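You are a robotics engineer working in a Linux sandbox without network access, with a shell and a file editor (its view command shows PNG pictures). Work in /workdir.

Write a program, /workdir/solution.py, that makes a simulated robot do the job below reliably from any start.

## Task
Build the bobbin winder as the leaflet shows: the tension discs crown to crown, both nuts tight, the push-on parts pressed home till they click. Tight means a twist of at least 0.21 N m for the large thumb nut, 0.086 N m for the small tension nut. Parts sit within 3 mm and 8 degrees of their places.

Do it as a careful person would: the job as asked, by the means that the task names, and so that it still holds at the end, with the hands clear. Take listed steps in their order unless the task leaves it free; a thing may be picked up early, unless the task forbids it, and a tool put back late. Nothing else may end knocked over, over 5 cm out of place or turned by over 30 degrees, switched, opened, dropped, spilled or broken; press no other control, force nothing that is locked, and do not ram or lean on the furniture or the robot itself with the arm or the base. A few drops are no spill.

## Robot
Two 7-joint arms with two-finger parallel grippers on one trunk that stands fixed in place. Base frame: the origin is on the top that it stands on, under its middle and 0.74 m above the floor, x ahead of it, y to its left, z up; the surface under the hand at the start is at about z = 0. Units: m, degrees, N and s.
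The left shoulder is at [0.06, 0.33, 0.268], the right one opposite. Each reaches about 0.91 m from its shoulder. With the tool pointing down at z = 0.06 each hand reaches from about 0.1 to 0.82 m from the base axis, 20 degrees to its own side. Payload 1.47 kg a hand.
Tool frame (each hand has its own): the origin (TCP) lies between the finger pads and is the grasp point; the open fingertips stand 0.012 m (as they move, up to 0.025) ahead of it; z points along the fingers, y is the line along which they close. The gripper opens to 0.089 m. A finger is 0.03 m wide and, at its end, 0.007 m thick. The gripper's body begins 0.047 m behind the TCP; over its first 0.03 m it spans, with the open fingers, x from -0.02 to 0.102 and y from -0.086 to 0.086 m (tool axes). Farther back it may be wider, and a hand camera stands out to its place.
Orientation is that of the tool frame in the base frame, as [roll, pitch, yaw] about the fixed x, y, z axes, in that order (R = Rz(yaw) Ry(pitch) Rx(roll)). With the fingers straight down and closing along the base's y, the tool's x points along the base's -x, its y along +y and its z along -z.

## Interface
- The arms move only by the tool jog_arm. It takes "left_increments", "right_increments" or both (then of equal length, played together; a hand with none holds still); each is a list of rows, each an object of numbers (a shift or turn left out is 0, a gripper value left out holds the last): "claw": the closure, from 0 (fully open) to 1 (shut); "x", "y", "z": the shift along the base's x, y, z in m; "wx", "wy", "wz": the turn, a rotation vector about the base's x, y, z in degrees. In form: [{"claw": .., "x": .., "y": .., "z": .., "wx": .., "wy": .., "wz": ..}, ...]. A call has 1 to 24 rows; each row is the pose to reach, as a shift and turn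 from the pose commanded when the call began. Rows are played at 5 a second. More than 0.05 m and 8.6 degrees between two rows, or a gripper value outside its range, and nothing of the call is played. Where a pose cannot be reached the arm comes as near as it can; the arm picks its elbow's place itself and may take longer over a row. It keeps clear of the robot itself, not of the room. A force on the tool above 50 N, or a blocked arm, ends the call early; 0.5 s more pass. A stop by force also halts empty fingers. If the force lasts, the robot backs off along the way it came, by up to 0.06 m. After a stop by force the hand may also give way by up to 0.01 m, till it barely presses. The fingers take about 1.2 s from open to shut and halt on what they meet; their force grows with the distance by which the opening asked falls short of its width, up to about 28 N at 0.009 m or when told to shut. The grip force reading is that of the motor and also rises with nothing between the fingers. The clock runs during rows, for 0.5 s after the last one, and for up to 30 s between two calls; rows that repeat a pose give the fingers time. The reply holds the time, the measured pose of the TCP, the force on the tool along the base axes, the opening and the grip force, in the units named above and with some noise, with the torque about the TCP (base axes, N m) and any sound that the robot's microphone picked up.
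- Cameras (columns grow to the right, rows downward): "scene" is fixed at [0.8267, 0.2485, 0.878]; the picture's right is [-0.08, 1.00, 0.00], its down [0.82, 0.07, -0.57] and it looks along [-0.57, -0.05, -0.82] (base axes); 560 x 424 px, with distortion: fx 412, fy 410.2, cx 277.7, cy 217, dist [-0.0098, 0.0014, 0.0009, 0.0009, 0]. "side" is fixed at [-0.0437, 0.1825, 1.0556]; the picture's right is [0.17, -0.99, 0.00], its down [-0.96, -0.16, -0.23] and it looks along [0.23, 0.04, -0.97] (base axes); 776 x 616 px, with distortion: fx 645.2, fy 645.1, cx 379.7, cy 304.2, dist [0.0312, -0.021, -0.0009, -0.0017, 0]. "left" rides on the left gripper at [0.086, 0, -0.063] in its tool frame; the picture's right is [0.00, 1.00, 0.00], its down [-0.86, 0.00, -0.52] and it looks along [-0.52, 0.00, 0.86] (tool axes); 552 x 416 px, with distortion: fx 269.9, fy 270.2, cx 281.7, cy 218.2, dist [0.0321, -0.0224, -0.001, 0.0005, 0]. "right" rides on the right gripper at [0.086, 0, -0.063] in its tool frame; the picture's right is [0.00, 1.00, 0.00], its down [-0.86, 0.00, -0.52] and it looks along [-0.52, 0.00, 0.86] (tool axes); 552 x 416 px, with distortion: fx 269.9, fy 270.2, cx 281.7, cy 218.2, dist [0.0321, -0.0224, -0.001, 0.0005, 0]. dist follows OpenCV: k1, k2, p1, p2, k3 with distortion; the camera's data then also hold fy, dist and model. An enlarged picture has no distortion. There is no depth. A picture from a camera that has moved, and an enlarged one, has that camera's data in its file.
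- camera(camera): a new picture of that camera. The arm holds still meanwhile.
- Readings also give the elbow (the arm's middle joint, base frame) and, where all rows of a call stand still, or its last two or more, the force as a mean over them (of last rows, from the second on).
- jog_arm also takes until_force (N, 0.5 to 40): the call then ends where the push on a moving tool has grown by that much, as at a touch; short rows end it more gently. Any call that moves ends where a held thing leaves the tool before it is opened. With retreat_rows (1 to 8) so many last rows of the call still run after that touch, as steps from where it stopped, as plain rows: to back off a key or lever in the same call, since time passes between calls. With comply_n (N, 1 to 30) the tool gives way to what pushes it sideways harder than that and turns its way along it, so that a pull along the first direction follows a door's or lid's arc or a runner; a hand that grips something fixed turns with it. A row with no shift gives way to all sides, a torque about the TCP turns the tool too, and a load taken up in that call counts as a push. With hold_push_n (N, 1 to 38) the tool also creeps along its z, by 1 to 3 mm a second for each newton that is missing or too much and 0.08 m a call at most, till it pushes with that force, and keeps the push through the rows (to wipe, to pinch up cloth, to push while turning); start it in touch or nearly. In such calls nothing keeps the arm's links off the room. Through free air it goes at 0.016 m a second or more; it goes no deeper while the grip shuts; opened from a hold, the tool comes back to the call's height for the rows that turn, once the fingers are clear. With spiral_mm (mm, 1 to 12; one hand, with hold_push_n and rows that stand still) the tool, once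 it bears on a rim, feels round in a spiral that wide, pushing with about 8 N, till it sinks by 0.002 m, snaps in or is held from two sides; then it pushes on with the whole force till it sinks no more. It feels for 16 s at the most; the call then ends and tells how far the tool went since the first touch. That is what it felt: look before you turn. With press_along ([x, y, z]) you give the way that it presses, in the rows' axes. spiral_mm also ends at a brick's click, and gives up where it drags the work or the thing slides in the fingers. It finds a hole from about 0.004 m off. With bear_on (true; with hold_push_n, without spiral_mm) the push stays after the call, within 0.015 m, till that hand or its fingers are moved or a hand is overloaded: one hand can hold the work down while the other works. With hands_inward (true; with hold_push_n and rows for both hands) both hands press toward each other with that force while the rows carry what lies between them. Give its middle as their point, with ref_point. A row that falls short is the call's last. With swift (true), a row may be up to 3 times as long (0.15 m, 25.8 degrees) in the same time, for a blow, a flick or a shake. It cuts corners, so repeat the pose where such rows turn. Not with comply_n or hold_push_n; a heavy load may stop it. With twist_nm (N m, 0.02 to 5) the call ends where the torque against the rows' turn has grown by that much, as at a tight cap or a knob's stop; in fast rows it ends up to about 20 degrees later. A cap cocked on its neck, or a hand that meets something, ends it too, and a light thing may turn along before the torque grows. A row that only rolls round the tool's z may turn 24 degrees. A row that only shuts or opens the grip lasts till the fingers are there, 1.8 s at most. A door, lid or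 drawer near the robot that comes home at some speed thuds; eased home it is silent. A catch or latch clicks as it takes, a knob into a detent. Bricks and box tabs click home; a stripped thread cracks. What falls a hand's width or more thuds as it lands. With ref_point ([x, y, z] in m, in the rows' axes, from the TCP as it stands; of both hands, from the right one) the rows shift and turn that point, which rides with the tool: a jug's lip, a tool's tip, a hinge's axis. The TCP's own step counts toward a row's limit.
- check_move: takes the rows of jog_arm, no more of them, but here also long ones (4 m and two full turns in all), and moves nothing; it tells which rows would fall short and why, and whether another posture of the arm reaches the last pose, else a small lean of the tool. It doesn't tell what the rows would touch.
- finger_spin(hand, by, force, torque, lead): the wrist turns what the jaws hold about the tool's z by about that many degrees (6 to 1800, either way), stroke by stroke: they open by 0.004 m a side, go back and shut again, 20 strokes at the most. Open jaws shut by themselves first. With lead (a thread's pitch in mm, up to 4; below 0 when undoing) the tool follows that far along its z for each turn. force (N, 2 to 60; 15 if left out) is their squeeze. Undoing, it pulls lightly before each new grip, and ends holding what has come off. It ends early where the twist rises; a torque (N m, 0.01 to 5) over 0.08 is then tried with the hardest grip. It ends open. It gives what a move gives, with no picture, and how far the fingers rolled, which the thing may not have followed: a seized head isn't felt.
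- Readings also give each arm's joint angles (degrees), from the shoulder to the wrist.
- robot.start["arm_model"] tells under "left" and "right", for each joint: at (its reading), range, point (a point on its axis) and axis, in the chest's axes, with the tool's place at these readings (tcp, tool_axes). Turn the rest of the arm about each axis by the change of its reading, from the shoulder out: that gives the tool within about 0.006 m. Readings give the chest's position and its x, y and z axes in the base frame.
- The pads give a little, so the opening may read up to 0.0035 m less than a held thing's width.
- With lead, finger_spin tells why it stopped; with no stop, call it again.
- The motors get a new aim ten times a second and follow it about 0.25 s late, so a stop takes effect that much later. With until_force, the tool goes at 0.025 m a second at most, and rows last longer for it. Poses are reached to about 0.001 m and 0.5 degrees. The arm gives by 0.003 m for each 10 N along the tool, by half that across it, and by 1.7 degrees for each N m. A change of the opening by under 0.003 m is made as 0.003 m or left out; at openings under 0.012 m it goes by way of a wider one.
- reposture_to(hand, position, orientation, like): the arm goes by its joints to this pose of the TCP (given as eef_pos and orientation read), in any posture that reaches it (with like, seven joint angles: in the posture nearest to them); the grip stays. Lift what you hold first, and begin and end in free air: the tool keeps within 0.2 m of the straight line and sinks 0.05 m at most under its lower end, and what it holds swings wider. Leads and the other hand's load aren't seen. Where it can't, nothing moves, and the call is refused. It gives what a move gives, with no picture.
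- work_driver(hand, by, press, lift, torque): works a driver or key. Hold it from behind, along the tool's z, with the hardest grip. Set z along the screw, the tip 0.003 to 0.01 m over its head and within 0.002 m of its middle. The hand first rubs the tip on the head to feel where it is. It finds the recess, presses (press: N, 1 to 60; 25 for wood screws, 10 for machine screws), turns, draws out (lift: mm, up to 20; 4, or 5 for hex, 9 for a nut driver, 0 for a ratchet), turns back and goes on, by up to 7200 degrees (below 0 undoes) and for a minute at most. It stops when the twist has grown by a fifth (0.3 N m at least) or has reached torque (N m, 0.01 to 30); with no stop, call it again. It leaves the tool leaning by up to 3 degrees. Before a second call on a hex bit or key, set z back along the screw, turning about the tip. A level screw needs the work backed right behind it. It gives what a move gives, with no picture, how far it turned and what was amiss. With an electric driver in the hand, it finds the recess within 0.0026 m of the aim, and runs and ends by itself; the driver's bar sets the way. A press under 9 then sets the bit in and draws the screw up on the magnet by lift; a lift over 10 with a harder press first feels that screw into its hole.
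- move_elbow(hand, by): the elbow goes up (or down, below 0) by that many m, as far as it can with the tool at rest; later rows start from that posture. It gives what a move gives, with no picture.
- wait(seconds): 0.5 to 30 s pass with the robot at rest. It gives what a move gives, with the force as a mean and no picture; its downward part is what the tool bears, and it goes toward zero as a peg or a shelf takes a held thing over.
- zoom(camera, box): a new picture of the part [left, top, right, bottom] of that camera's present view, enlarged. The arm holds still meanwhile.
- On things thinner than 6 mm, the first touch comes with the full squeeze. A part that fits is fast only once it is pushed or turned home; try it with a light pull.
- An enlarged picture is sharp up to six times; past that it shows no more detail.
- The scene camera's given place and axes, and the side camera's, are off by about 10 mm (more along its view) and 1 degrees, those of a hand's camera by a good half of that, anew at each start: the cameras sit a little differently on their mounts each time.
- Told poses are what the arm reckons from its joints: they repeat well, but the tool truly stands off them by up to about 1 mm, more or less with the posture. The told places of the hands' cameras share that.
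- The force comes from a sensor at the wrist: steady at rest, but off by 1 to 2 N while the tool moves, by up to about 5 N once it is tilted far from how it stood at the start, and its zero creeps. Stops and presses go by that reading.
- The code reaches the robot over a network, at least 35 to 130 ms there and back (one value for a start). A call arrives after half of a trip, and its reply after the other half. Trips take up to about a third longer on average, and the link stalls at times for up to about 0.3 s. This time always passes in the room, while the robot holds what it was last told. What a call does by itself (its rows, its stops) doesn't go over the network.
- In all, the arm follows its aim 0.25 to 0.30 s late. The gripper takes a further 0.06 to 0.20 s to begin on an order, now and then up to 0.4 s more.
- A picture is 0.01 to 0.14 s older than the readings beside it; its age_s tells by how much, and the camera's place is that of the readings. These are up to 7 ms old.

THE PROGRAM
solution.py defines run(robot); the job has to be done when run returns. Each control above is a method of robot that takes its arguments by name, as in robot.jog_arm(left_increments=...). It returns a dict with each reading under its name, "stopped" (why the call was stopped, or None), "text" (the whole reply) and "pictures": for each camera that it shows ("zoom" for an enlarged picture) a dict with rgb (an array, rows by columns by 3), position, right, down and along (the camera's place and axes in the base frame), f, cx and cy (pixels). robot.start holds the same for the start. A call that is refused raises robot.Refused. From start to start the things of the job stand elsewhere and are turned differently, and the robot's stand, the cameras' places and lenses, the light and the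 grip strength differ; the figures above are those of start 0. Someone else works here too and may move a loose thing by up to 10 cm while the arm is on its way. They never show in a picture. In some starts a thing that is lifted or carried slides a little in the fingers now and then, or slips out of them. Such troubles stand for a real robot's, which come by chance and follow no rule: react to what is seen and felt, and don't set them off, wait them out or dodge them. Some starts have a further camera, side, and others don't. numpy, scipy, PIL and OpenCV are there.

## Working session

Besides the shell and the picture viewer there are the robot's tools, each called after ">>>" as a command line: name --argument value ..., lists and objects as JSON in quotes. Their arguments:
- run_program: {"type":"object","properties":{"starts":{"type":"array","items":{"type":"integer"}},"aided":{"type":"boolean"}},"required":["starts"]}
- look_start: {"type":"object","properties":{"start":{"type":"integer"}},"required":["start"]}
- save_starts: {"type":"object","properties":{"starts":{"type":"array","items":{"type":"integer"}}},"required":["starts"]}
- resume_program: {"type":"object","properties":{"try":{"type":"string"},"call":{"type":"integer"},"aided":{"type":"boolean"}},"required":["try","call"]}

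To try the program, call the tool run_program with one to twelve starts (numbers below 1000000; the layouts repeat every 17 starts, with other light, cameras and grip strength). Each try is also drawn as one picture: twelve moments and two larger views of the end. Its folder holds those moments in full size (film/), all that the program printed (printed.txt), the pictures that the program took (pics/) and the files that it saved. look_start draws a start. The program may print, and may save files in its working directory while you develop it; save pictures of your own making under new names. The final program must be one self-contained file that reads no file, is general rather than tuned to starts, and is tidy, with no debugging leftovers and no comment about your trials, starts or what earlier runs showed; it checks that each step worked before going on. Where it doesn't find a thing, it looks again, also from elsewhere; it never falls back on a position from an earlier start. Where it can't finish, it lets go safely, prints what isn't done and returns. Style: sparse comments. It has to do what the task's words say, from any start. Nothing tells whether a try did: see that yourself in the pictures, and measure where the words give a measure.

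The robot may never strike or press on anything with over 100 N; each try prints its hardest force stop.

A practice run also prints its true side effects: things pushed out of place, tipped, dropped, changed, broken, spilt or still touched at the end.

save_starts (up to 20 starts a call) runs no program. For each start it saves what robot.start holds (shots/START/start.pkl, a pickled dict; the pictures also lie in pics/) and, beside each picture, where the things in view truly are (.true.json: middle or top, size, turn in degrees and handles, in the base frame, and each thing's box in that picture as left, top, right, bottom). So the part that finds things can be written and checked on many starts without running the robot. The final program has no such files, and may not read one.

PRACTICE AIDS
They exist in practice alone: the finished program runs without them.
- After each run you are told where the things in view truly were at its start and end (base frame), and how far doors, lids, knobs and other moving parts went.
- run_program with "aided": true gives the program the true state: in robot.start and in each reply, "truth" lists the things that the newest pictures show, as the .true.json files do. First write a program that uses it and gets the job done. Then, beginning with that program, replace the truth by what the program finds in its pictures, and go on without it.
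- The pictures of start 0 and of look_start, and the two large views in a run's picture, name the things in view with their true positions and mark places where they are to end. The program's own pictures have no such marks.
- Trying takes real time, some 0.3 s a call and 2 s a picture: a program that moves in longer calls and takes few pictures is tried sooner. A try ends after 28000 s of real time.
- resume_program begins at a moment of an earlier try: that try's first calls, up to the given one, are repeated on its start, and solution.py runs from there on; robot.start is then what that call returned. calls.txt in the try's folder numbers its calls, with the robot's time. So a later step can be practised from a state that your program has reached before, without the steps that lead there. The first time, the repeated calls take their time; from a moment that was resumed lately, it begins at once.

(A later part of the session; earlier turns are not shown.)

```bash
cd /workdir && cat src/60_job.py
```

```text
# ---------------------------------------------------------------- building

def common_shift(view, bodies, hiding):
    """How far from their reckoned places the picture shows these bodies, all together."""
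    x = fit(lambda x: [(view, solid, moved(pose, x)) for solid, pose in bodies], np.zeros(3), [1, 1, 0.4],
            [2, 1.2, 0.7, 0.5], hiding)
    #L log('   common shift', x)
    return x


class Job(Picker):
    """Puts the parts on, one after the other."""

    def __init__(self, robot):
        super().__init__(robot)
        self.fast, self.misses, self.turns = set(), 0, 0

    def host_of(self, name):
        """The body that a part goes onto, with its pose on the plate."""
        host = PARTS[name].host
        if host == 'crank pin':
            return CRANK_PIN, crank_of(self.built['wheel'])
        return (FIXTURES[host], on_plate(np.eye(4), host)) if host in FIXTURES else (PARTS[host].solid, self.built[host])

    def home(self, name):
        """A part's place on the plate."""
        return self.host_of(name)[1] @ frame(PARTS[name].seat * Z)

    def assembly(self, hand):
        parts = [body for name, pose in self.built.items() for body in bodies_of(name, hand.plate @ pose)]
        return plate_bodies(hand.plate) + parts

    def detour(self, name):
        """How far aside a part has to come down: an arm's foot may overhang the place of the wheel's rim."""
        axle = place_of(on_plate(self.plate, 'axle'))
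        away = min(((axle - hand.foot - place_of(BULGE.pose)) * [1, 1, 0] for hand in self.hands), key=norm)
        overlap = BULGE.rounding + WHEEL.radius - norm(away)
        return unit(away) * min(overlap + 1, 3.7) * (name == 'wheel' and overlap > 0)

    def goal_of(self, name):
        part, home = PARTS[name], moved(self.plate @ self.home(name), self.detour(name))
        rise = max(part.way + 28 + 35 * self.detour(name).any(), CARRY_HEIGHT - home[2, 3])
        lifts = (0,) if name in NUTS else np.arange(0, min(part.way - 4, 37), 2)
        return Goal(home[None] if name == 'wheel' else spun(home), rise, lifts, () if name in NUTS else LEANS)

    def measure_home(self, hand, name):
        """Sees where the part in the hand has to go: by its host, or else by all that stands round it."""
        part, home, (solid, host) = PARTS[name], hand.plate @ self.home(name), self.host_of(name)
        host, tip = hand.plate @ host, apply(home, (part.way - 6 * (solid is not HOLE)) * Z)
        view = self.zoom(hand, tip, 34)
        held = bodies_of(name, view.tool @ hand.grip)
        others = [body for body in self.assembly(hand) if not np.allclose(body[1], host)] + held
        may_lean = part.host == 'spool pin'
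        reach = 6 if may_lean else 3
        if may_lean:  # go by the tip alone
            others.append((SPOOL, host @ frame(PARTS['spool'].seat * Z)))

        def host_at(x):
            if may_lean:
                return shifted(host, np.r_[0, 0, 0, np.degrees([-x[1], x[0], 0]) / solid.height])
            return moved(host, (*x, 0))

        def merit(x, slack=0.25):
            return view.support(solid, host_at(x), others, slack)[0] - 0.09 * norm(x) / reach

        starts = sorted(np.mgrid[-reach:reach + 1.0, -reach:reach + 1.0].reshape(2, -1).T, key=lambda x: -merit(x, 0.7))
        x = max((fit(lambda x: [(view, solid, host_at(x))], start, [1.5, 1.5], [1.2, 0.7, 0.4, 0.3], others)
                 for start in starts[:4]), key=merit)
        share, length = view.support(solid, host_at(x), others)
        #L log('HOME', name, x, '%.2f %.0f' % (share, length))
        if share > 0.45 and length > 15:
            if may_lean:
                self.built[part.host] = inverse(hand.plate) @ host_at(x)
            return host_at(x) @ inverse(host) @ home
        return moved(home, common_shift(self.zoom(hand, tip, 140), self.assembly(hand), held))

    def tool_for(self, hand, pose):
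        """The tool's pose that brings the held part to a pose with the least turn."""
        now = hand.aim @ hand.grip
        if hand.held != 'wheel':
            pose = frame(place_of(pose), np.degrees(np.cross(axis_of(now), axis_of(pose)))) @ moved(now, -place_of(now))
        return pose @ inverse(hand.grip)

    def carry(self, hand, name):
        """Brings the held part over its host; returns how far above its seat the fingers have to let it go."""
        for _ in range(3):
            option = self.reach(self.place_options(hand, name, hand.grip, hand.held_width, self.goal_of(name)))
            if option is None:
                break
            if not self.measure_grip(hand):
                return option.tag[1]
        self.set_down(hand)
        raise Trouble(f'the {name} cannot be put on as it was held')

    def put_on(self, hand, name):
        lift, way, snaps = self.carry(hand, name), PARTS[name].way, self.snaps
        aside = apply(frame(turn=137 * self.misses * Z), 1.1 * bool(self.misses) * X)
        home = moved(self.measure_home(hand, name), aside)
        target, detour = self.tool_for(hand, home), self.detour(name)

        def limit(height):
            if name in (*NUTS, 'knob'):
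                return 7
            if height > way - 1.2:
                return 15
            return 38 if name in PUSH_ON else 5 if height < 1.5 else 36 if name in SNUG else 15

        floor = way - 4 if name in NUTS else lift if lift else -14 if name == 'spool pin' else -2.5
        if detour.any():
            self.jog(hand, moved(target, detour + 44 * Z), step=15)
            self.ease(hand, moved(target, detour), moved(home, detour), 8, lambda height: 5, 0, 32)
        else:
            self.jog(hand, moved(target, (way + 6) * axis_of(home)))
        height = self.ease(hand, target, home, floor, limit, 3, way - 3)
        #L log('EASED', name, 'h %.2f' % height, 'way', way, 'lift', lift, 'snaps', self.snaps - snaps)
        if height > way - (0.7 if name in NUTS else 3):
            self.misses += 1
            raise Trouble(f'the {name} would not go on')
        self.built[name] = self.home(name)
        if self.snaps > snaps:
            self.fast.add(name)
        if name in NUTS:
            self.screw_down(hand, name)
        self.let_go(hand, hand.width)
        self.sort_out()

    def screw_down(self, hand, name):
        """Spins a nut down its thread, then turns it on with the hardest grip while feeling the twist."""
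        pitch, least = NUTS[name]
        hand.empty()
        for _ in range(5):
            reply = self.call('finger_spin', hand=hand.side, by=1800, force=15, torque=1.3 * least, lead=pitch)
            hand.aim = hand.pose
            if reply['stopped'] or hand.pose[2, 3] < self.tool_height(hand, name, 0) - 3:
                break
        if not self.can_jog(hand, hand.aim @ frame(turn=45 * Z)):
            self.jog(hand, hand.aim @ frame(turn=-45 * Z))
        self.call('wait', seconds=1)
        rest, twists = hand.torque[2], [0]
        self.jog(hand, hand.aim, 0, dwell=2)
        while len(twists) < 20 and max(twists) < 1.45 * least:
            self.jog(hand, hand.aim @ frame(turn=2.2 * Z), dwell=2)
            twists.append(hand.torque[2] - rest)
        #L log('TWISTS', name, np.array(twists), 'over seat %.1f' % (hand.pose[2, 3] - self.tool_height(hand, name, 0)))
        if max(twists) > 1.2 * least:
            self.fast.add(name)

    def tool_height(self, hand, name, gap):
        """The height of a hand that holds a part from above, this far over its seat."""
        hold = PARTS[name].holds[0]
        return (hand.plate @ self.home(name))[2, 3] + gap + hold.height - hold.depth + tip_reach(hold.width)

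    def stand_over(self, name, tips, width, rise, yaws=YAWS):
        """Brings a hand over a part on its host; returns it and its pose with the fingertips that far above the seat."""
        options = []
        for hand in self.ready_hands():
            at = apply(hand.plate @ self.home(name), tips * Z) + tip_reach(width) * Z
            options += self.options(hand, [moved(downward(yaw), at) for yaw in yaws], width, rise, hand is not self.busy,
                                    near=(name, PARTS[name].host), held=('unseen',))
        option = self.reach(sorted(options, key=lambda option: option.cost))
        if option is None:
            raise Trouble(f'no hand gets over the {name}')
        self.set_jaws(option.hand, width)
        return option.hand, option.pose

    def press(self, name, gap):
        """Presses a part home from above with the fingertips."""
        solid, snaps = PARTS[name].solid, self.snaps
        bore = solid.outline[:, 0].min()
        hand, target = self.stand_over(name, solid.height, bore + min(bore + 2, solid.radius - 2) if bore else 0, gap + 45)
        self.jog(hand, raised(target, gap + 7))
        tips = frame(apply(target, tip_reach(hand.width) * Z))
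        height = self.ease(hand, target, tips, -6, lambda height: 40 if name in PUSH_ON else 36 if height > 1.5 else 8, 0, gap + 2)
        #L log('PRESSED', name, 'h %.2f' % height, 'snaps', self.snaps - snaps)
        if self.snaps > snaps:
            self.fast.add(name)
        self.withdraw(hand)
        self.set_jaws(hand, 2 * solid.radius + 10)

    def screw_again(self, name, gap):
        hold = PARTS[name].holds[0]
        hand, target = self.stand_over(name, gap + hold.height - hold.depth, hold.width + 8, 45)
        if self.jog(hand, target, step=4, until_force=4):
            raise Trouble(f'the fingers do not get round the {name}')
        self.screw_down(hand, name)
        self.let_go(hand, hand.width)

    def seen_on_host(self, hand, view, name):
        """The pose on its host that suits a picture of the part best, as a change from its place, and how well."""
        part, home = PARTS[name], hand.plate @ self.home(name)
        others = [(solid, pose) for solid, pose in self.assembly(hand) if solid is not part.solid]
        shift = common_shift(view, others, [(part.solid, home)])
        home, others = moved(home, shift), [(solid, moved(pose, shift)) for solid, pose in others]

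        def share(x, slack=0.6):
            return view.support(part.solid, shifted(home, np.array(x, float)), others, slack)[0]

        def fitted(starts):
            x = fit(lambda x: [(view, part.solid, shifted(home, x))], max(starts, key=share), [0.4, 0.4, 1, 3, 3, 1],
                    [1.2, 0.7, 0.4], others)
            return x, share(x, 0.25)

        tilts = np.arange(-6, 6.1, 1.2) if name == 'spool pin' else [0]
        x, score = fitted([(0, 0, z, a, b, 0) for z in (0, 1) for a in tilts for b in tilts])
        if score < 0.6:
            tilts = (-12, 0, 12) if part.solid.height < part.solid.radius else [0]
            higher = fitted([(*z * axis_of(home), a, b, 0) for z in np.arange(1, part.way + 2)
                             for a in tilts for b in tilts])
            x, score = higher if higher[1] > score + 0.12 else (x, score)
        #L log('CHECK', name, x, '%.2f' % score)
        return x, score

    def check_seat(self, name):
        """Sees how far a part stands above its seat, from other sides if need be."""
        part, hand, crowding = PARTS[name], self.busy, 0
        span, way = 22 + 1.1 * size_of(name), part.way
        middle = middle_of(name, self.plate @ self.home(name))
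        near = norm((place_of(hand.pose) - middle)[:2]) < 40 and hand.pose[2, 3] < middle[2] + 150
        for count in range(0 if near else 1, 4):
            if count == 0:
                view = self.zoom(hand, middle, span)
            else:
                hand, view = self.look(self.ready_hands(), middle + way / 2 * Z, 150 + way, span + way,
                                       yaw_costs=crowding, skip=(name, part.host))
                if view is None:
                    break
            crowding = crowding + 5 * np.cos(np.radians(YAWS - heading(view.eye - middle)) / 2) ** 4
            x, score = self.seen_on_host(hand, view, name)
            if score > 0.5:
                if name == 'spool pin':
                    self.built[name] = inverse(hand.plate) @ shifted(hand.plate @ self.home(name), x * [0, 0, 0, 1, 1, 0])
                return x[2]
        del self.built[name]
        self.fast.discard(name)
        self.last_seen[name] = middle
        self.sort_out()
        raise Trouble(f'the {name} is not in its place')

    def secure(self, name):
        """Tells whether a part is home and fast, and works at it if it is not."""
        gap = self.check_seat(name)
        proud = gap > 2.4 and name != 'felt'  # the spool takes the felt down with it
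        if proud or name in (*PUSH_ON, *NUTS) and name not in self.fast:
            (self.screw_again if name in NUTS else self.press)(name, gap)
        elif name == 'knob' and abs(heading(self.built['wheel'][:, 0])) > 2.5 + self.turns / 2:
            self.turn_wheel()
        else:
            return True
        return False

    def find_crank(self):
        """Sees how the wheel stands, by its crank pin or by the knob on that."""
        centre = apply(self.plate @ self.built['wheel'], 20 * Z)
        toward = heading(self.plate[:3, :3] @ self.built['wheel'][:3, 0])
        hand, view = self.look(self.ready_hands(), centre, 200, 140, skip=('axle', *self.built),
                               yaw_costs=self.random.uniform(0, 1.5, len(YAWS)) - np.cos(np.radians(YAWS - toward)))
        if view is None:
            raise Trouble('the wheel cannot be seen')
        wheel = hand.plate @ self.built['wheel']
        others = [body for body in self.assembly(hand) if body[0] not in (WHEEL, CRANK_PIN, KNOB)]
        wheel = shifted(wheel, fit(lambda x: [(view, WHEEL, shifted(wheel, x))], np.zeros(6), [1, 1, 0.5, 2, 2, 0.1],
                                   [2.5, 1.5, 0.7, 0.4], others))
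        bare, capped = find_on_crank(view, wheel, CRANK_PIN), find_on_crank(view, wheel, KNOB, (0, 3, 6, 9, 12))
        score, wheel = max(bare, capped, key=lambda found: found[0])
        #L log('WHEEL', place_of(inverse(hand.plate) @ wheel), 'tilt %.1f bare %.2f capped %.2f angle %.1f' % (tilt_of(wheel), bare[0], capped[0], heading((inverse(hand.plate) @ wheel)[:, 0])))
        if score > 10:
            self.built['wheel'] = moved(inverse(hand.plate), -common_shift(view, others, [(WHEEL, wheel)]) @ hand.plate[:3, :3]) @ wheel
            if capped[0] > bare[0]:
                self.built['knob'] = self.home('knob')
                self.forget(middle_of('knob', self.pose_of('knob')), 14)
        self.sort_out()

    def turn_wheel(self):
        """Leads the knob between the open jaws toward the spindle, where the leaflet shows it."""
        self.turns += 1
        angle, slack = heading(self.built['wheel'][:, 0]), 3
        yaws = heading(self.plate[:, 0]) + angle + np.array([0, 180])
        hand, target = self.stand_over('knob', 25, 2 * (KNOB.radius + slack), 35, yaws)
        axle = place_of(hand.plate @ self.built['wheel'])
        turn = -np.clip(angle, -40, 40) - np.sign(angle) * np.degrees((slack + 2.3) / CRANK_RADIUS)
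        if not self.jog(hand, target, step=4, until_force=4):
            self.jog(hand, frame(axle, turn * Z) @ frame(-axle) @ target, step=3, dwell=1, until_force=25)
        self.let_go(hand, hand.width)

    def take_off(self, name):
        """Lifts a part off its host again and puts it on the bench."""
        hold = PARTS[name].holds[0]
        if name in self.built:
            hand, target = self.stand_over(name, hold.height - hold.depth, hold.width + 11, PARTS[name].way + 28)
            try:
                self.grasp(hand, name, hand.plate @ self.built.pop(name), hold, target)
            except Trouble:
                self.back_off(name)
                self.built[name] = self.home(name)
                self.check_seat(name)
                raise
        if self.busy.held:
            self.set_down(self.busy)

    def back_off(self, name):
        """Clears the hand after a mishap; a part that was lost over its host may have fallen onto it."""
        hand = self.busy
        if hand.held:
            return self.withdraw(hand)
        self.let_go(hand, max(hand.width, PARTS[name].holds[-1].width + 3))

    def build(self, name):
        """Keeps at a part till it is seen to be home."""
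        self.misses, self.things['met'], trouble = 0, [], f'the {name} does not come home'
        for _ in range(16):
            try:
                if name == 'knob' and not self.busy.held:
                    self.find_crank()
                if name in self.built:
                    if self.secure(name):
                        return
                    continue
                if not self.busy.held:
                    self.fetch(name, self.goal_of(name))
                try:
                    self.put_on(self.busy, name)
                except Trouble:
                    if not self.busy.held and norm((self.last_seen[name] - place_of(self.plate @ self.home(name)))[:2]) < 25:
                        self.built[name] = self.home(name)
                    raise
            except Trouble as mishap:
                trouble = str(mishap)
                #L print('MISHAP', TR['t'], trouble)
                self.back_off(name)
        raise Impasse(trouble)

    def leave(self):
        """Puts down whatever is still held and takes the hands up."""
        for hand in self.hands:
            if hand.held:
                self.withdraw(hand)
                self.set_down(hand)
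        if self.built:
            self.look([self.busy], apply(self.plate, 30 * Z), 340, 260, skip=PARTS)


def run(robot):
    job, todo = Job(robot), list(PARTS)
    #L TR['job'] = job
    try:
        job.survey()
        #L log('LOOSE', {n: round(g.score) for n, g in job.loose.items()})
        while todo:
            #L TR['tag'] = todo[0]; log('=====', todo[0], TR['t'], time.process_time())
            if job.detour(todo[0]).any():
                print("On its bush the wheel cannot pass the arm's foot, so the bush comes off and goes in after it.")
                todo.insert(1, 'bush')
                retried(job.take_off, 'bush')
            job.build(todo[0])
            del todo[0]
        print('The bobbin winder is built.')
    except Exception as reason:
        #L log('PRINT TRACE', __import__('traceback').format_exc())
        print(f'Stopped: {reason}. Not done:', ', '.join(todo))
    try:
        job.leave()
    except (Trouble, Impasse) as reason:
        print(f'The hands could not be cleared: {reason}.')
```

```bash
cd /workdir && cat src/00_head.py src/20_arm.py
```

```text
"""Builds the hand bobbin winder. Lengths are in mm, angles in degrees, poses are 4x4 frames."""
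from collections import namedtuple

import cv2
import numpy as np
from scipy.optimize import linear_sum_assignment
from scipy.spatial.transform import Rotation

X, Y, Z = np.eye(3)


class Trouble(Exception):
    """A step did not work out."""


class Impasse(Exception):
    """A step did not work out, and trying again will not help."""


def retried(step, *arguments):
    for _ in range(3):
        try:
            return step(*arguments)
        except Trouble as mishap:
            trouble = str(mishap)
    raise Impasse(trouble)


def frame(at=(0, 0, 0), turn=(0, 0, 0)):
    pose = np.eye(4)
    pose[:3, :3] = Rotation.from_rotvec(np.array(turn, float), degrees=True).as_matrix()
    pose[:3, 3] = at
    return pose


def moved(pose, shift):
    return frame(shift) @ pose


def raised(poses, heights):
    poses = np.array(poses, float)
    poses[..., 2, 3] += heights
    return poses


def shifted(pose, x):
    """A pose moved by x[:3] and turned about its own origin by x[3:], both in base axes."""
    turned = frame(turn=x[3:6]) @ pose
    turned[:3, 3] = place_of(pose) + x[:3]
    return turned


def apply(pose, points):
    return np.asarray(points, float) @ pose[:3, :3].T + pose[:3, 3]


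def inverse(pose):
    return np.linalg.inv(pose)


def place_of(pose):
    return pose[..., :3, 3]


def axis_of(pose):
    return pose[..., :3, 2]


def norm(vectors):
    return np.linalg.norm(vectors, axis=-1)


def unit(vectors):
    return vectors / (norm(vectors)[..., None] + 1e-12)


def turn_between(start, end):
    return Rotation.from_matrix(end[:3, :3] @ start[:3, :3].T).as_rotvec(degrees=True)


def angle_between(a, b):
    return np.degrees(np.arctan2(norm(np.cross(a, b)), np.dot(a, b)))


def heading(vector):
    return np.degrees(np.arctan2(vector[1], vector[0]))


def tilt_of(pose):
    return angle_between(axis_of(pose), Z)


# ---------------------------------------------------------------- moving

Block = namedtuple('Block', 'pose half rounding')
Option = namedtuple('Option', 'cost hand tag pose hover joints low_joints')
FULL_OPENING = 89
NOTHING = np.zeros((0, 4))
JOINT_STIFFNESS = np.array([790, 1140, 1140, 1540, 450, 550, 220])  # N m a radian

# Spheres round the links of the right arm as it stands straight up: link, x, y, z from its foot, radius.
ARM_SPHERES = np.array([
    [0, 15, 0, 62, 64], [0, 0, 0, 120, 50], [1, 0, 0, 180, 50], [1, 0, 0, 225, 50], [1, 0, -4, 268, 54],
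    [2, 0, 76, 268, 50], [2, 0, 80, 320, 46], [2, 0, 76, 378, 48], [2, 0, 0, 380, 50], [2, 0, 0, 445, 46],
    [3, 5, 0, 500, 46], [3, 52, 5, 561, 48], [4, 52, -70, 561, 44], [4, 20, -75, 605, 40],
    [4, -20, -70, 655, 44], [4, -25, 0, 660, 46], [4, -25, 0, 715, 42], [5, -25, 0, 760, 42],
    [5, -25, -35, 800, 38], [5, -25, -65, 850, 34], [5, -25, -62, 904, 42], [6, -25, 0, 904, 42],
    [6, -65, 0, 905, 42], [6, -101, 0, 890, 44], [6, -101, 0, 950, 42]], float)
ARM_LINK = ARM_SPHERES[:, 0].astype(int)


def cylinder(foot, radius, height):
    return Block(foot @ frame(height / 2 * Z), (0, 0, height / 2), radius)


def box(base, low, high):
    low, high = np.array(low, float), np.array(high, float)
    return Block(base @ frame((low + high) / 2), (high - low) / 2, 0)


MAST = [cylinder(frame(), 50, 45), cylinder(frame(), 38, 92), box(frame(), (-120, -25, 88), (72, 25, 108)),
        cylinder(frame((0, 0, 100), -16.7 * Y), 21, 800), box(frame(), (-330, -110, 820), (-100, 110, 1000))]
BULGE = cylinder(frame((15.5, 0, 20)), 63.5, 80)
FOOT = [cylinder(frame(), 64, 12), BULGE, box(frame(), (-110, -30, 0), (0, 30, 55))]


def distances(blocks, spheres):
    """The gap from each sphere (x, y, z, radius) to the nearest of the blocks."""
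    gaps, centres = np.full(spheres.shape[:-1], 150.0), spheres[..., :3].reshape(-1, 3)
    low, high = centres.min(0, initial=1e4) - 150, centres.max(0, initial=-1e4) + 150
    for pose, half, rounding in blocks:
        if norm(np.clip(place_of(pose), low, high) - place_of(pose)) > sum(half) + rounding:
            continue
        local = abs((spheres[..., :3] - place_of(pose)) @ pose[:3, :3]) - half
        x, y, z = np.moveaxis(local, -1, 0)
        across = np.hypot(np.maximum(x, 0), np.maximum(y, 0)) + np.minimum(np.maximum(x, y), 0) - rounding
        outside = np.hypot(np.maximum(across, 0), np.maximum(z, 0))
        gaps = np.minimum(gaps, outside + np.minimum(np.maximum(across, z), 0))
    return gaps - spheres[..., 3]


def carried(poses, spheres):
    centres = np.einsum('nij,kj->nki', poses[:, :3, :3], spheres[:, :3]) + place_of(poses)[:, None]
    return np.concatenate([centres, np.broadcast_to(spheres[:, 3:], (*centres.shape[:2], 1))], -1)


def sphere_gap(a, b):
    gaps = norm(a[:, :, None, :3] - b[:, None, :, :3]) - a[:, :, None, 3] - b[:, None, :, 3]
    return gaps.min((1, 2))


def finger_spheres(width):
    tip, y = tip_reach(width), width / 2
    half = [(x, y + 3.5, tip - back, 3.5) for x in (-11.5, -4, 4, 11.5) for back in (3.5, 12)]
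    half += [(x, y + 6, tip - back, 6) for x in (-9.5, 0, 9.5) for back in (23, 35)]
    half += [(x, y + out, tip - 0.5, 0.5) for x in (-14.5, 14.5) for out in (0.5, 6.5)]
    return np.vstack([half, np.array(half) * [1, -1, 1, 1]])


def palm_spheres(width):
    tip, y = tip_reach(width), width / 2
    half = [(0, y + 10, tip - 43, 12), (0, y + 25, tip - 53, 12), (0, y + 38, tip - 65, 13), (0, 31, -59, 24),
            (14, 43, -46, 10), (-14, 43, -46, 10), (14, 16, -46, 10), (-14, 16, -46, 10), (0, 24, -90, 32),
            (0, 16, -122, 40)]
    middle = [(0, 0, -59, 24), (0, 0, -160, 44), (-42, 0, -88, 22), (-42, 0, -106, 22), (92, 0, -72, 27),
              (70, 0, -96, 11), (52, 0, -110, 11), (0, -48, -152, 14)]
    return np.vstack([half, np.array(half) * [1, -1, 1, 1], middle])


def length_of(postures):
    """About how far the hand travels through these postures."""
    return (abs(np.diff(postures, axis=0)) @ [600, 600, 450, 450, 250, 250, 110]).sum()


def downward(yaw, tilt=0):
    """Fingers down with the camera toward yaw; a positive tilt lowers the camera."""
    return frame(turn=yaw * Z) @ frame(turn=tilt * Y) @ frame(turn=180 * X)


class Hand:
    """One arm: its kinematics, its latest readings and what is known of its camera."""

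    def __init__(self, start, side):
        model = start['arm_model'][side]
        chest = 1000 * np.array(start['chest position'])
        self.side, self.limits = side, np.radians(model['range']) + [0.07, -0.07]
        self.points, self.axes = 1000 * np.array(model['point']) + chest, unit(np.array(model['axis'], float))
        tool = frame(1000 * np.array(model['tcp']) + chest)
        tool[:3, :3] = Rotation.from_matrix(np.array(model['tool_axes']).T).as_matrix()
        upright = self.links(-np.radians([model['at']]))[0]
        self.tool = upright[7] @ tool
        self.points = np.array([apply(link, point) for link, point in zip(upright, self.points)])
        self.axes = np.array([link[:3, :3] @ axis for link, axis in zip(upright, self.axes)])
        self.foot, self.sense = self.points[0] * [1, 1, 0], np.sign(self.axes[0, 2])
        self.shape = np.c_[ARM_SPHERES[:, 1:4] * [1, self.sense, 1] + self.foot, ARM_SPHERES[:, 4]]
        self.mount, self.plate, self.hover = np.eye(4), None, 0
        self.empty()
        self.read(start)
        self.aim = self.pose

    def empty(self):
        self.held, self.held_width, self.grip, self.came_from, self.load = None, 0, None, None, NOTHING

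    def read(self, reply):
        if self.side + '_eef_pos' in reply:
            self.pose = frame(1000 * np.array(reply[self.side + '_eef_pos']))
            self.pose[:3, :3] = Rotation.from_euler('xyz', reply[self.side + '_orientation'], True).as_matrix()
            self.joints = np.radians(reply[self.side + '_joint angles'])
            self.width = 1000 * reply[self.side + '_width']
            self.force = np.array(reply[self.side + '_contact_force'])
            self.torque = np.array(reply[self.side + '_ft_torque'])

    def links(self, joints):
        links = np.tile(np.eye(4), (len(joints), 8, 1, 1))
        for j in range(7):
            cross, step = np.cross(np.eye(3), self.axes[j]), links[:, j + 1]
            angle = joints[:, j, None, None]
            step[:, :3, :3] += np.sin(angle) * cross + (1 - np.cos(angle)) * (cross @ cross)
            step[:, :3, 3] = self.points[j] - step[:, :3, :3] @ self.points[j]
            links[:, j + 1] = links[:, j] @ step
        return links

    def tools(self, joints):
        return self.links(joints)[:, 7] @ self.tool

    def spheres(self, joints):
        links = self.links(joints)[:, ARM_LINK]
        centres = np.einsum('nkij,kj->nki', links[..., :3, :3], self.shape[:, :3]) + place_of(links)
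        return np.concatenate([centres, np.broadcast_to(self.shape[:, 3:], (*centres.shape[:2], 1))], -1)

    def hinges(self, links, points):
        """Each joint's axis, and how fast it moves a point that rides on the tool."""
        axes = np.einsum('njab,jb->nja', links[:, :7, :3, :3], self.axes)
        pivots = np.einsum('njab,jb->nja', links[:, :7, :3, :3], self.points) + place_of(links[:, :7])
        return axes, np.cross(axes, points[:, None] - pivots)

    def give(self):
        """How the tool shifts and turns for each newton that pushes it up."""
        (axes,), (speeds,) = self.hinges(self.links(self.joints[None]), place_of(self.pose)[None])
        angles, along = speeds[:, 2] / 1000 / JOINT_STIFFNESS, axis_of(self.pose)
        return np.r_[angles @ speeds + 0.11 * Z + 0.17 * along[2] * along, np.degrees(angles @ axes)]

    def solve(self, poses, joints, swivel=None, rounds=30):
        """Joint angles for the poses, from a first guess, and which of them got there."""
        joints = np.array(joints, float)
        for count in range(rounds):
            links = self.links(joints)
            tools = links[:, 7] @ self.tool
            turn = Rotation.from_matrix(poses[:, :3, :3] @ tools[:, :3, :3].transpose(0, 2, 1)).as_rotvec()
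            error = np.c_[place_of(poses - tools) / 300, turn]
            axes, speeds = self.hinges(links, place_of(tools))
            slopes = np.concatenate([speeds / 300, axes], 2)
            step = np.zeros_like(joints)
            if swivel is not None and count < rounds - 6:
                step[:, 2] = 0.7 * (swivel - joints[:, 2])
            rest = error - np.einsum('nj,njk->nk', step, slopes)
            step += (slopes @ np.linalg.solve(slopes.transpose(0, 2, 1) @ slopes + 1e-3 * np.eye(6), rest[..., None]))[..., 0]
            joints += step * np.minimum(1, 0.5 / (abs(step).max(1, keepdims=True) + 1e-9))
            joints[:, :6] = np.clip(joints[:, :6], *self.limits[:6].T)
            joints[:, 6] = (joints[:, 6] + np.pi) % (2 * np.pi) - np.pi
        return joints, (norm(error) < 3e-3) & (abs(joints[:, 6]) < self.limits[6, 1])

    def postures(self, poses, swivel):
        wrist = place_of(poses) - 240 * axis_of(poses) - self.foot
        guess = np.tile([0, -0.2, 0, 1.9, 0, 1.4, 0], (len(poses), 1))
        guess[:, 0] = self.sense * np.arctan2(wrist[:, 1], wrist[:, 0]) - 0.8 * swivel
        guess[:, 2] = swivel
        tools = self.tools(guess)
        guess[:, 6] = np.sign(self.axes[6] @ axis_of(self.tool)) * np.arctan2(
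            (poses[:, :3, 0] * tools[:, :3, 1]).sum(1), (poses[:, :3, 0] * tools[:, :3, 0]).sum(1))
        return self.solve(poses, guess, swivel)


class Rig:
    """The robot's controls, with moves planned round the things that are known."""

    def __init__(self, robot):
        self.robot, self.busy, self.snaps, self.still = robot, None, 0, False
        self.hands = [Hand(robot.start, side) for side in ('left', 'right')]
        feet = [block._replace(pose=moved(block.pose, hand.foot)) for hand in self.hands for block in FOOT]
        self.things = {'bench': [box(frame(), (-2000, -2000, -200), (2000, 2000, 0))], 'mast': MAST, 'feet': feet}
        self.random, self.last_seen = np.random.default_rng(0), {}

    def other(self, hand):
        return self.hands[hand is self.hands[0]]

    def call(self, control, **arguments):
        try:
            reply = getattr(self.robot, control)(**arguments)
        except self.robot.Refused as refusal:
            raise Trouble(f'{control} was refused: {refusal}') from refusal
        self.still = control in ('wait', 'zoom')
        self.snaps += any(line.startswith('heard') and ('snap' in line or 'click' in line)
                          for line in reply['text'].splitlines())
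        for hand in self.hands:
            hand.read(reply)
        return reply

    def blocks(self, skip=()):
        return [block for name, blocks in self.things.items() if name not in skip for block in blocks]

    def hand_room(self, poses, width, load=NOTHING, near=(), held=()):
        """The room round a hand; its fingers may touch the things in near, and all of it those in held."""
        fine = carried(poses, np.vstack([finger_spheres(width), load]))
        return np.minimum(distances(self.blocks((*near, *held)), fine).min(1),
                          distances(self.blocks(held), carried(poses, palm_spheres(width))).min(1))

    def arm_room(self, hand, joints, width, other_joints=None):
        """The room between an arm and the things, and between it and the robot itself."""
        links, other = hand.spheres(joints), self.other(hand)
        palm = carried(hand.tools(joints), np.vstack([palm_spheres(width), finger_spheres(width)[::7], hand.load]))
        outer = np.concatenate([links[:, ARM_LINK >= 5], palm], 1)
        moving = np.concatenate([links[:, ARM_LINK >= 2], palm], 1)
        rest = other.spheres(other.joints[None])[:, ARM_LINK < 2] if other_joints is None else self.body(other, other_joints)
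        things = distances(self.blocks(('feet',)), links[:, ARM_LINK >= 2]).min(1) - 10
        return things, np.minimum(sphere_gap(outer, links[:, ARM_LINK <= 2]), sphere_gap(moving, rest))

    def body(self, hand, joints):
        joints = np.atleast_2d(joints)
        hand_shape = np.vstack([palm_spheres(FULL_OPENING), finger_spheres(FULL_OPENING)[::7]])
        return np.concatenate([hand.spheres(joints), carried(hand.tools(joints), hand_shape)], 1)

    def options(self, hand, poses, width, rise=0, costs=0, near=(), held=()):
        """The poses that a hand can take, coming straight down from rise above them; the best first."""
        poses = np.array(poses).reshape(-1, 4, 4)
        costs, rise = np.broadcast_to(costs, len(poses)), np.broadcast_to(rise, len(poses))
        room, found = np.where(norm(place_of(poses) - hand.foot) < 900, 150.0, 0), []
        for share in np.linspace(0, 1, 1 + int(np.ceil(rise.max(initial=0) / 15))):
            index = np.flatnonzero(room > 0.5)
            room[index] = np.minimum(room[index], self.hand_room(raised(poses, share * rise)[index], width, near=near, held=held))
        index = np.flatnonzero(room > 0.5)
        for swivel in (0, -0.7, 0.7) if len(index) else ():
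            hovers = raised(poses, rise)[index]
            high, reached = hand.postures(hovers, swivel)
            low, reached_low = hand.solve(poses[index], high, rounds=8)
            gaps = np.min([*self.arm_room(hand, high, width), *self.arm_room(hand, low, width)], 0)
            strain = np.maximum(abs(low - hand.limits.mean(1)) - np.diff(hand.limits).T / 2 + 0.3, 0).sum(1)
            cost = (costs[index] + 4 * np.exp(-room[index] / 4) + 4 * np.exp(-np.maximum(gaps, -20) / 15) + 4 * strain
                    + 0.3 * abs(high - hand.joints).max(1) + 0.4 * abs(swivel)
                    + (norm(place_of(hovers) - hand.foot) / 620) ** 6)
            good = reached & reached_low & (gaps > -8) & (abs(high - low).max(1) < 1)
            found += [Option(cost[k], hand, index[k], poses[index[k]], hovers[k], high[k], low[k])
                      for k in np.flatnonzero(good)]
        return sorted(found, key=lambda option: option.cost)

    def route(self, hand, goal):
        """Postures that lead to the goal, as low as the things between allow."""
        def room(joints):
            things, robot = self.arm_room(hand, joints, hand.width, self.other(hand).joints)
            return np.c_[self.hand_room(hand.tools(joints), hand.width, hand.load), things, robot]

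        def free(a, b):
            sweep = np.linspace(a, b, int(length_of([a, b]) / 18) + 2)
            return all((room(part) >= need).all() for part in (sweep[::4], sweep))

        ends = np.array([hand.joints, goal])
        need = np.minimum(room(ends).min(0) - 1.5, [12, 10, 15])
        if free(*ends):
            return [goal]
        poses, trees = hand.tools(ends), [[ends[:1]], [ends[1:]]]
        for lift in (25, 55, 90, 140, 220):
            heights = np.maximum(poses[:, 2, 3].min() + lift - poses[:, 2, 3], 0)
            stops, reached = hand.solve(raised(poses, heights), ends, rounds=12)
            good = [reached[k] and free(ends[k], stops[k]) for k in (0, 1)]
            for k in np.flatnonzero(good):
                trees[k].append(np.array([ends[k], stops[k]]))
            first, last = trees[0][-1], trees[1][-1]
            if any(good) and free(first[-1], last[-1]):
                return [*first[1:], *last[::-1]]
        for count in range(400):
            first, last = (tree[self.random.integers(len(tree))][-1] for tree in trees)
            share = np.clip(self.random.normal(0.5, [0.3] * 6 + [0.6]), 0, 1)
            via = first + share * (last - first) + self.random.normal(0, min(0.1 + count / 200, 0.5), 7)
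            via = np.clip(via, *hand.limits.T)
            if free(via, via):
                first, last = (next((path for path in sorted((np.vstack([path, via]) for path in tree), key=length_of)[:5]
                                     if free(*path[-2:])), None) for tree in trees)
                if first is not None and last is not None:
                    return [*first[1:], *last[-2::-1]]
                for tree, path in zip(trees, (first, last)):
                    tree += [] if path is None else [path]
        return None

    def swing(self, hand, joints, target=None, halvings=2):
        """Moves the arm by its joints, in shorter legs if the robot will not do it in one."""
        start, target = hand.pose, hand.tools(joints[None])[0] if target is None else target
        try:
            reply = self.call('reposture_to', hand=hand.side, position=(place_of(target) / 1000).tolist(),
                              orientation=Rotation.from_matrix(target[:3, :3]).as_euler('xyz', True).tolist(),
                              like=np.degrees(joints).tolist())
        except Trouble:
            return (halvings > 0 and self.swing(hand, (hand.joints + joints) / 2, None, halvings - 1)
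                    and self.swing(hand, joints, target, halvings - 1))
        arrived = not reply['stopped'] and norm(place_of(hand.pose - target)) < 10
        hand.aim = target if arrived else hand.pose
        self.check_hold(hand, reply)
        if reply['stopped']:
            way = unit(place_of(target - start))
            self.things['met'] = [cylinder(frame(place_of(hand.pose) + 60 * way - 40 * Z), 40, 80)]
            self.jog(hand, moved(hand.aim, -min(40, norm(place_of(hand.pose - start))) * way))
            raise Trouble('the arm met something')
        return arrived

    def travel(self, hand, goal, pose=None):
        """Takes the arm to a posture through free air; tells whether it got there."""
        stops = self.route(hand, goal)
        return stops is not None and all(
            min(abs(joints - hand.joints).max(), abs(joints - goal).max()) < 0.02 or self.swing(hand, joints)
            for joints in stops[:-1]) and self.swing(hand, goal, pose)

    def check_hold(self, hand, reply):
        if hand.held and (hand.width < 0.6 * hand.held_width or 'left the tool' in (reply['stopped'] or '')):
            name, self.last_seen[hand.held] = hand.held, place_of(hand.pose @ hand.grip)
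            hand.empty()
            raise Trouble(f'the {name} slipped out of the fingers')

    def make_room(self, hand, postures):
        """Parks the other arm out of the way of these postures; tells whether they are clear."""
        other, busy = self.other(hand), self.body(hand, postures).reshape(1, -1, 4)

        def gap(joints):
            return sphere_gap(self.body(other, joints)[:, 5:], busy)[0]

        if gap(other.joints) < 50:
            poses = [moved(downward(yaw + turn), other.foot + apply(frame(turn=yaw * Z), (reach, 0, height)))
                     for yaw in np.sign(other.foot[1]) * np.arange(-60, 121, 15)
                     for reach, height in ((200, 330), (270, 420), (360, 380)) for turn in range(0, 360, 90)]
            options = [option for option in self.options(other, poses, other.width)[:150]
                       if gap(option.joints) > gap(other.joints) + 8]
            options.sort(key=lambda option: option.cost + 9 * np.exp(-gap(option.joints) / 50))
            any(self.travel(other, option.joints) for option in options[:12:3])
        return gap(other.joints) > -5

    def reach(self, options, tries=6):
        """Goes to the hover of the first option that works out, and returns that option."""
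        failed = []
        for option in options:
            hand = option.hand
            if any(hand is tried.hand and abs(option.joints - tried.joints).max() < 0.4 for tried in failed):
                continue
            postures = np.vstack([np.linspace(hand.joints, option.joints, 6), option.low_joints])
            if ((self.make_room(hand, postures) or self.make_room(hand, postures[-2:]))
                    and self.travel(hand, option.joints, option.hover) and self.can_jog(hand, option.pose)):
                self.busy, hand.hover = hand, option.hover[2, 3]
                return option
            failed.append(option)
            if len(failed) == tries:
                break
        return None

    def rows(self, hand, target, width=None, step=40):
        shift, turn = place_of(target - hand.aim), turn_between(hand.aim, target)
        count = int(np.clip(np.ceil(max(norm(shift) / step, norm(turn) / 8)), 1, 22))
        claw = {} if width is None else {'claw': float(np.clip(1 - width / FULL_OPENING, 0, 1))}
        return [dict(zip(('x', 'y', 'z', 'wx', 'wy', 'wz'), (np.r_[shift / 1000, turn] * k / count).tolist()), **claw)
                for k in range(1, count + 1)]

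    def can_jog(self, hand, target):
        if norm(place_of(target - hand.pose)) < 3:
            return True
        reply = self.robot.check_move(**{hand.side + '_increments': self.rows(hand, target)})
        return 'fall short' not in reply['text']

    def jog(self, hand, target, width=None, step=40, dwell=0, **manner):
        """Moves straight to a target; tells whether something stopped the move."""
        rows = self.rows(hand, target, width, step)
        reply = self.call('jog_arm', **{hand.side + '_increments': (rows + rows[-1:] * dwell)[:24]}, **manner)
        if reply['stopped']:
            way = unit(place_of(target - hand.aim))
            target = moved(target, way * (way @ place_of(hand.pose - target)))
        slack = 3 + 0.6 * norm(hand.force)
        astray = norm(place_of(hand.pose - target)) > slack or norm(turn_between(hand.pose, target)) > slack
        hand.aim = hand.pose if astray else target
        self.check_hold(hand, reply)
        return bool(reply['stopped'])

    def set_jaws(self, hand, width):
        self.jog(hand, hand.aim, width, dwell=1)

    def withdraw(self, hand):
        """Goes straight up to the height from which the hand came down."""
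        if hand.hover > hand.aim[2, 3] + 1:
            self.jog(hand, raised(hand.aim, hand.hover - hand.aim[2, 3]))

    def ease(self, hand, target, home, floor, limit, twist=0, slow_to=0):
        """Works a hand down the axis of `home`, where the thing that it pushes lies when the tool is at the target.

        The steps are short down to the height slow_to and wherever there is a push. They allow for the arm's give and
        yield to side forces, and a thing that sticks is twisted to and fro. It ends at the height floor, at a snap,
        or stuck under more than limit(height) newtons, and returns the height.
        """
        grip, rest, give, snaps = inverse(target) @ home, hand.force, hand.give(), self.snaps
        drift, before = np.zeros(6), np.inf
        for count in range(70):
            (*astray, height), push = place_of(inverse(home) @ hand.pose @ grip), hand.force - rest
            stuck, before = push[2] > 2 and before - height < 0.6, height
            #L log('   ease h %.2f' % height, 'off', np.array(astray), 'F', push, 'drift', drift[:2], 'rot', turn_between(target, hand.pose), 'w %.1f' % hand.width, 'stuck' * int(stuck))
            if height < floor + 0.3 or self.snaps > snaps or push[2] > (limit(height) if stuck else 43):
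                break
            drift[:2] = np.clip(drift[:2] + 0.12 * push[:2] - 0.5 * home[:2, :2] @ astray, -3, 3)
            free = push[2] < 2 and slow_to > height > max(floor, 0) + 7
            step = height - max(floor, 0) - 3 if free else min(2 - 0.5 * stuck, height - floor)
            level = place_of(inverse(home) @ hand.aim @ grip)[2] - step
            pose = home @ frame(level * Z, (stuck and push[2] > 5) * (-1) ** count * twist * Z) @ inverse(grip)
            sag = give * [1, 1, 0, 1, 1, 1] * (max(push[2], 0) + stuck * step / give[2])
            if not free:
                self.jog(hand, shifted(pose, drift - sag), dwell=1)
            elif self.jog(hand, shifted(pose, drift), step=4, until_force=4):
                slow_to = place_of(inverse(home) @ hand.pose @ grip)[2] - 4
        if norm(push) > 3:
            self.jog(hand, shifted(home @ frame(height * Z) @ inverse(grip), drift), step=4)
        return height

    def zoom(self, hand, point, span):
        """A picture, about span mm high, of a point as the hand's camera sees it now."""
        if not self.still:
            self.call('wait', seconds=0.5)
        picture = self.robot.start['pictures'][hand.side]
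        size = np.array(np.shape(picture['rgb'])[1::-1])
        local = apply(inverse(hand.pose @ CAMERA @ hand.mount), point)
        depth = max(local[2], 20)
        half = size / 2 * np.clip(span * picture['f'] / depth / size[1], 1 / 6, 0.99)
        middle = np.clip(local[:2] / depth * picture['f'] + (picture['cx'], picture['cy']), half + 1, size - half - 1)
        reply = self.call('zoom', camera=hand.side, box=np.r_[middle - half, middle + half].round().astype(int).tolist())
        return View(reply['pictures']['zoom'], hand.mount, hand.pose, hand.width)

    def in_sight(self, eyes, point, skip=()):
        """The least gap between the lines of sight to a point and the things in the way."""
        rays = np.atleast_2d(np.array(eyes) - point)
        line = np.atleast_2d(point)[:, None] + rays[:, None] * np.linspace(0.1, 0.8, 22)[:, None]
        line = np.concatenate([line, np.zeros((*line.shape[:2], 1))], -1)
        columns = [cylinder(frame(hand.foot), 52, 320) for hand in self.hands]
        return distances(self.blocks(('bench', 'plate', 'board', *skip)) + columns, line).min(1)
```

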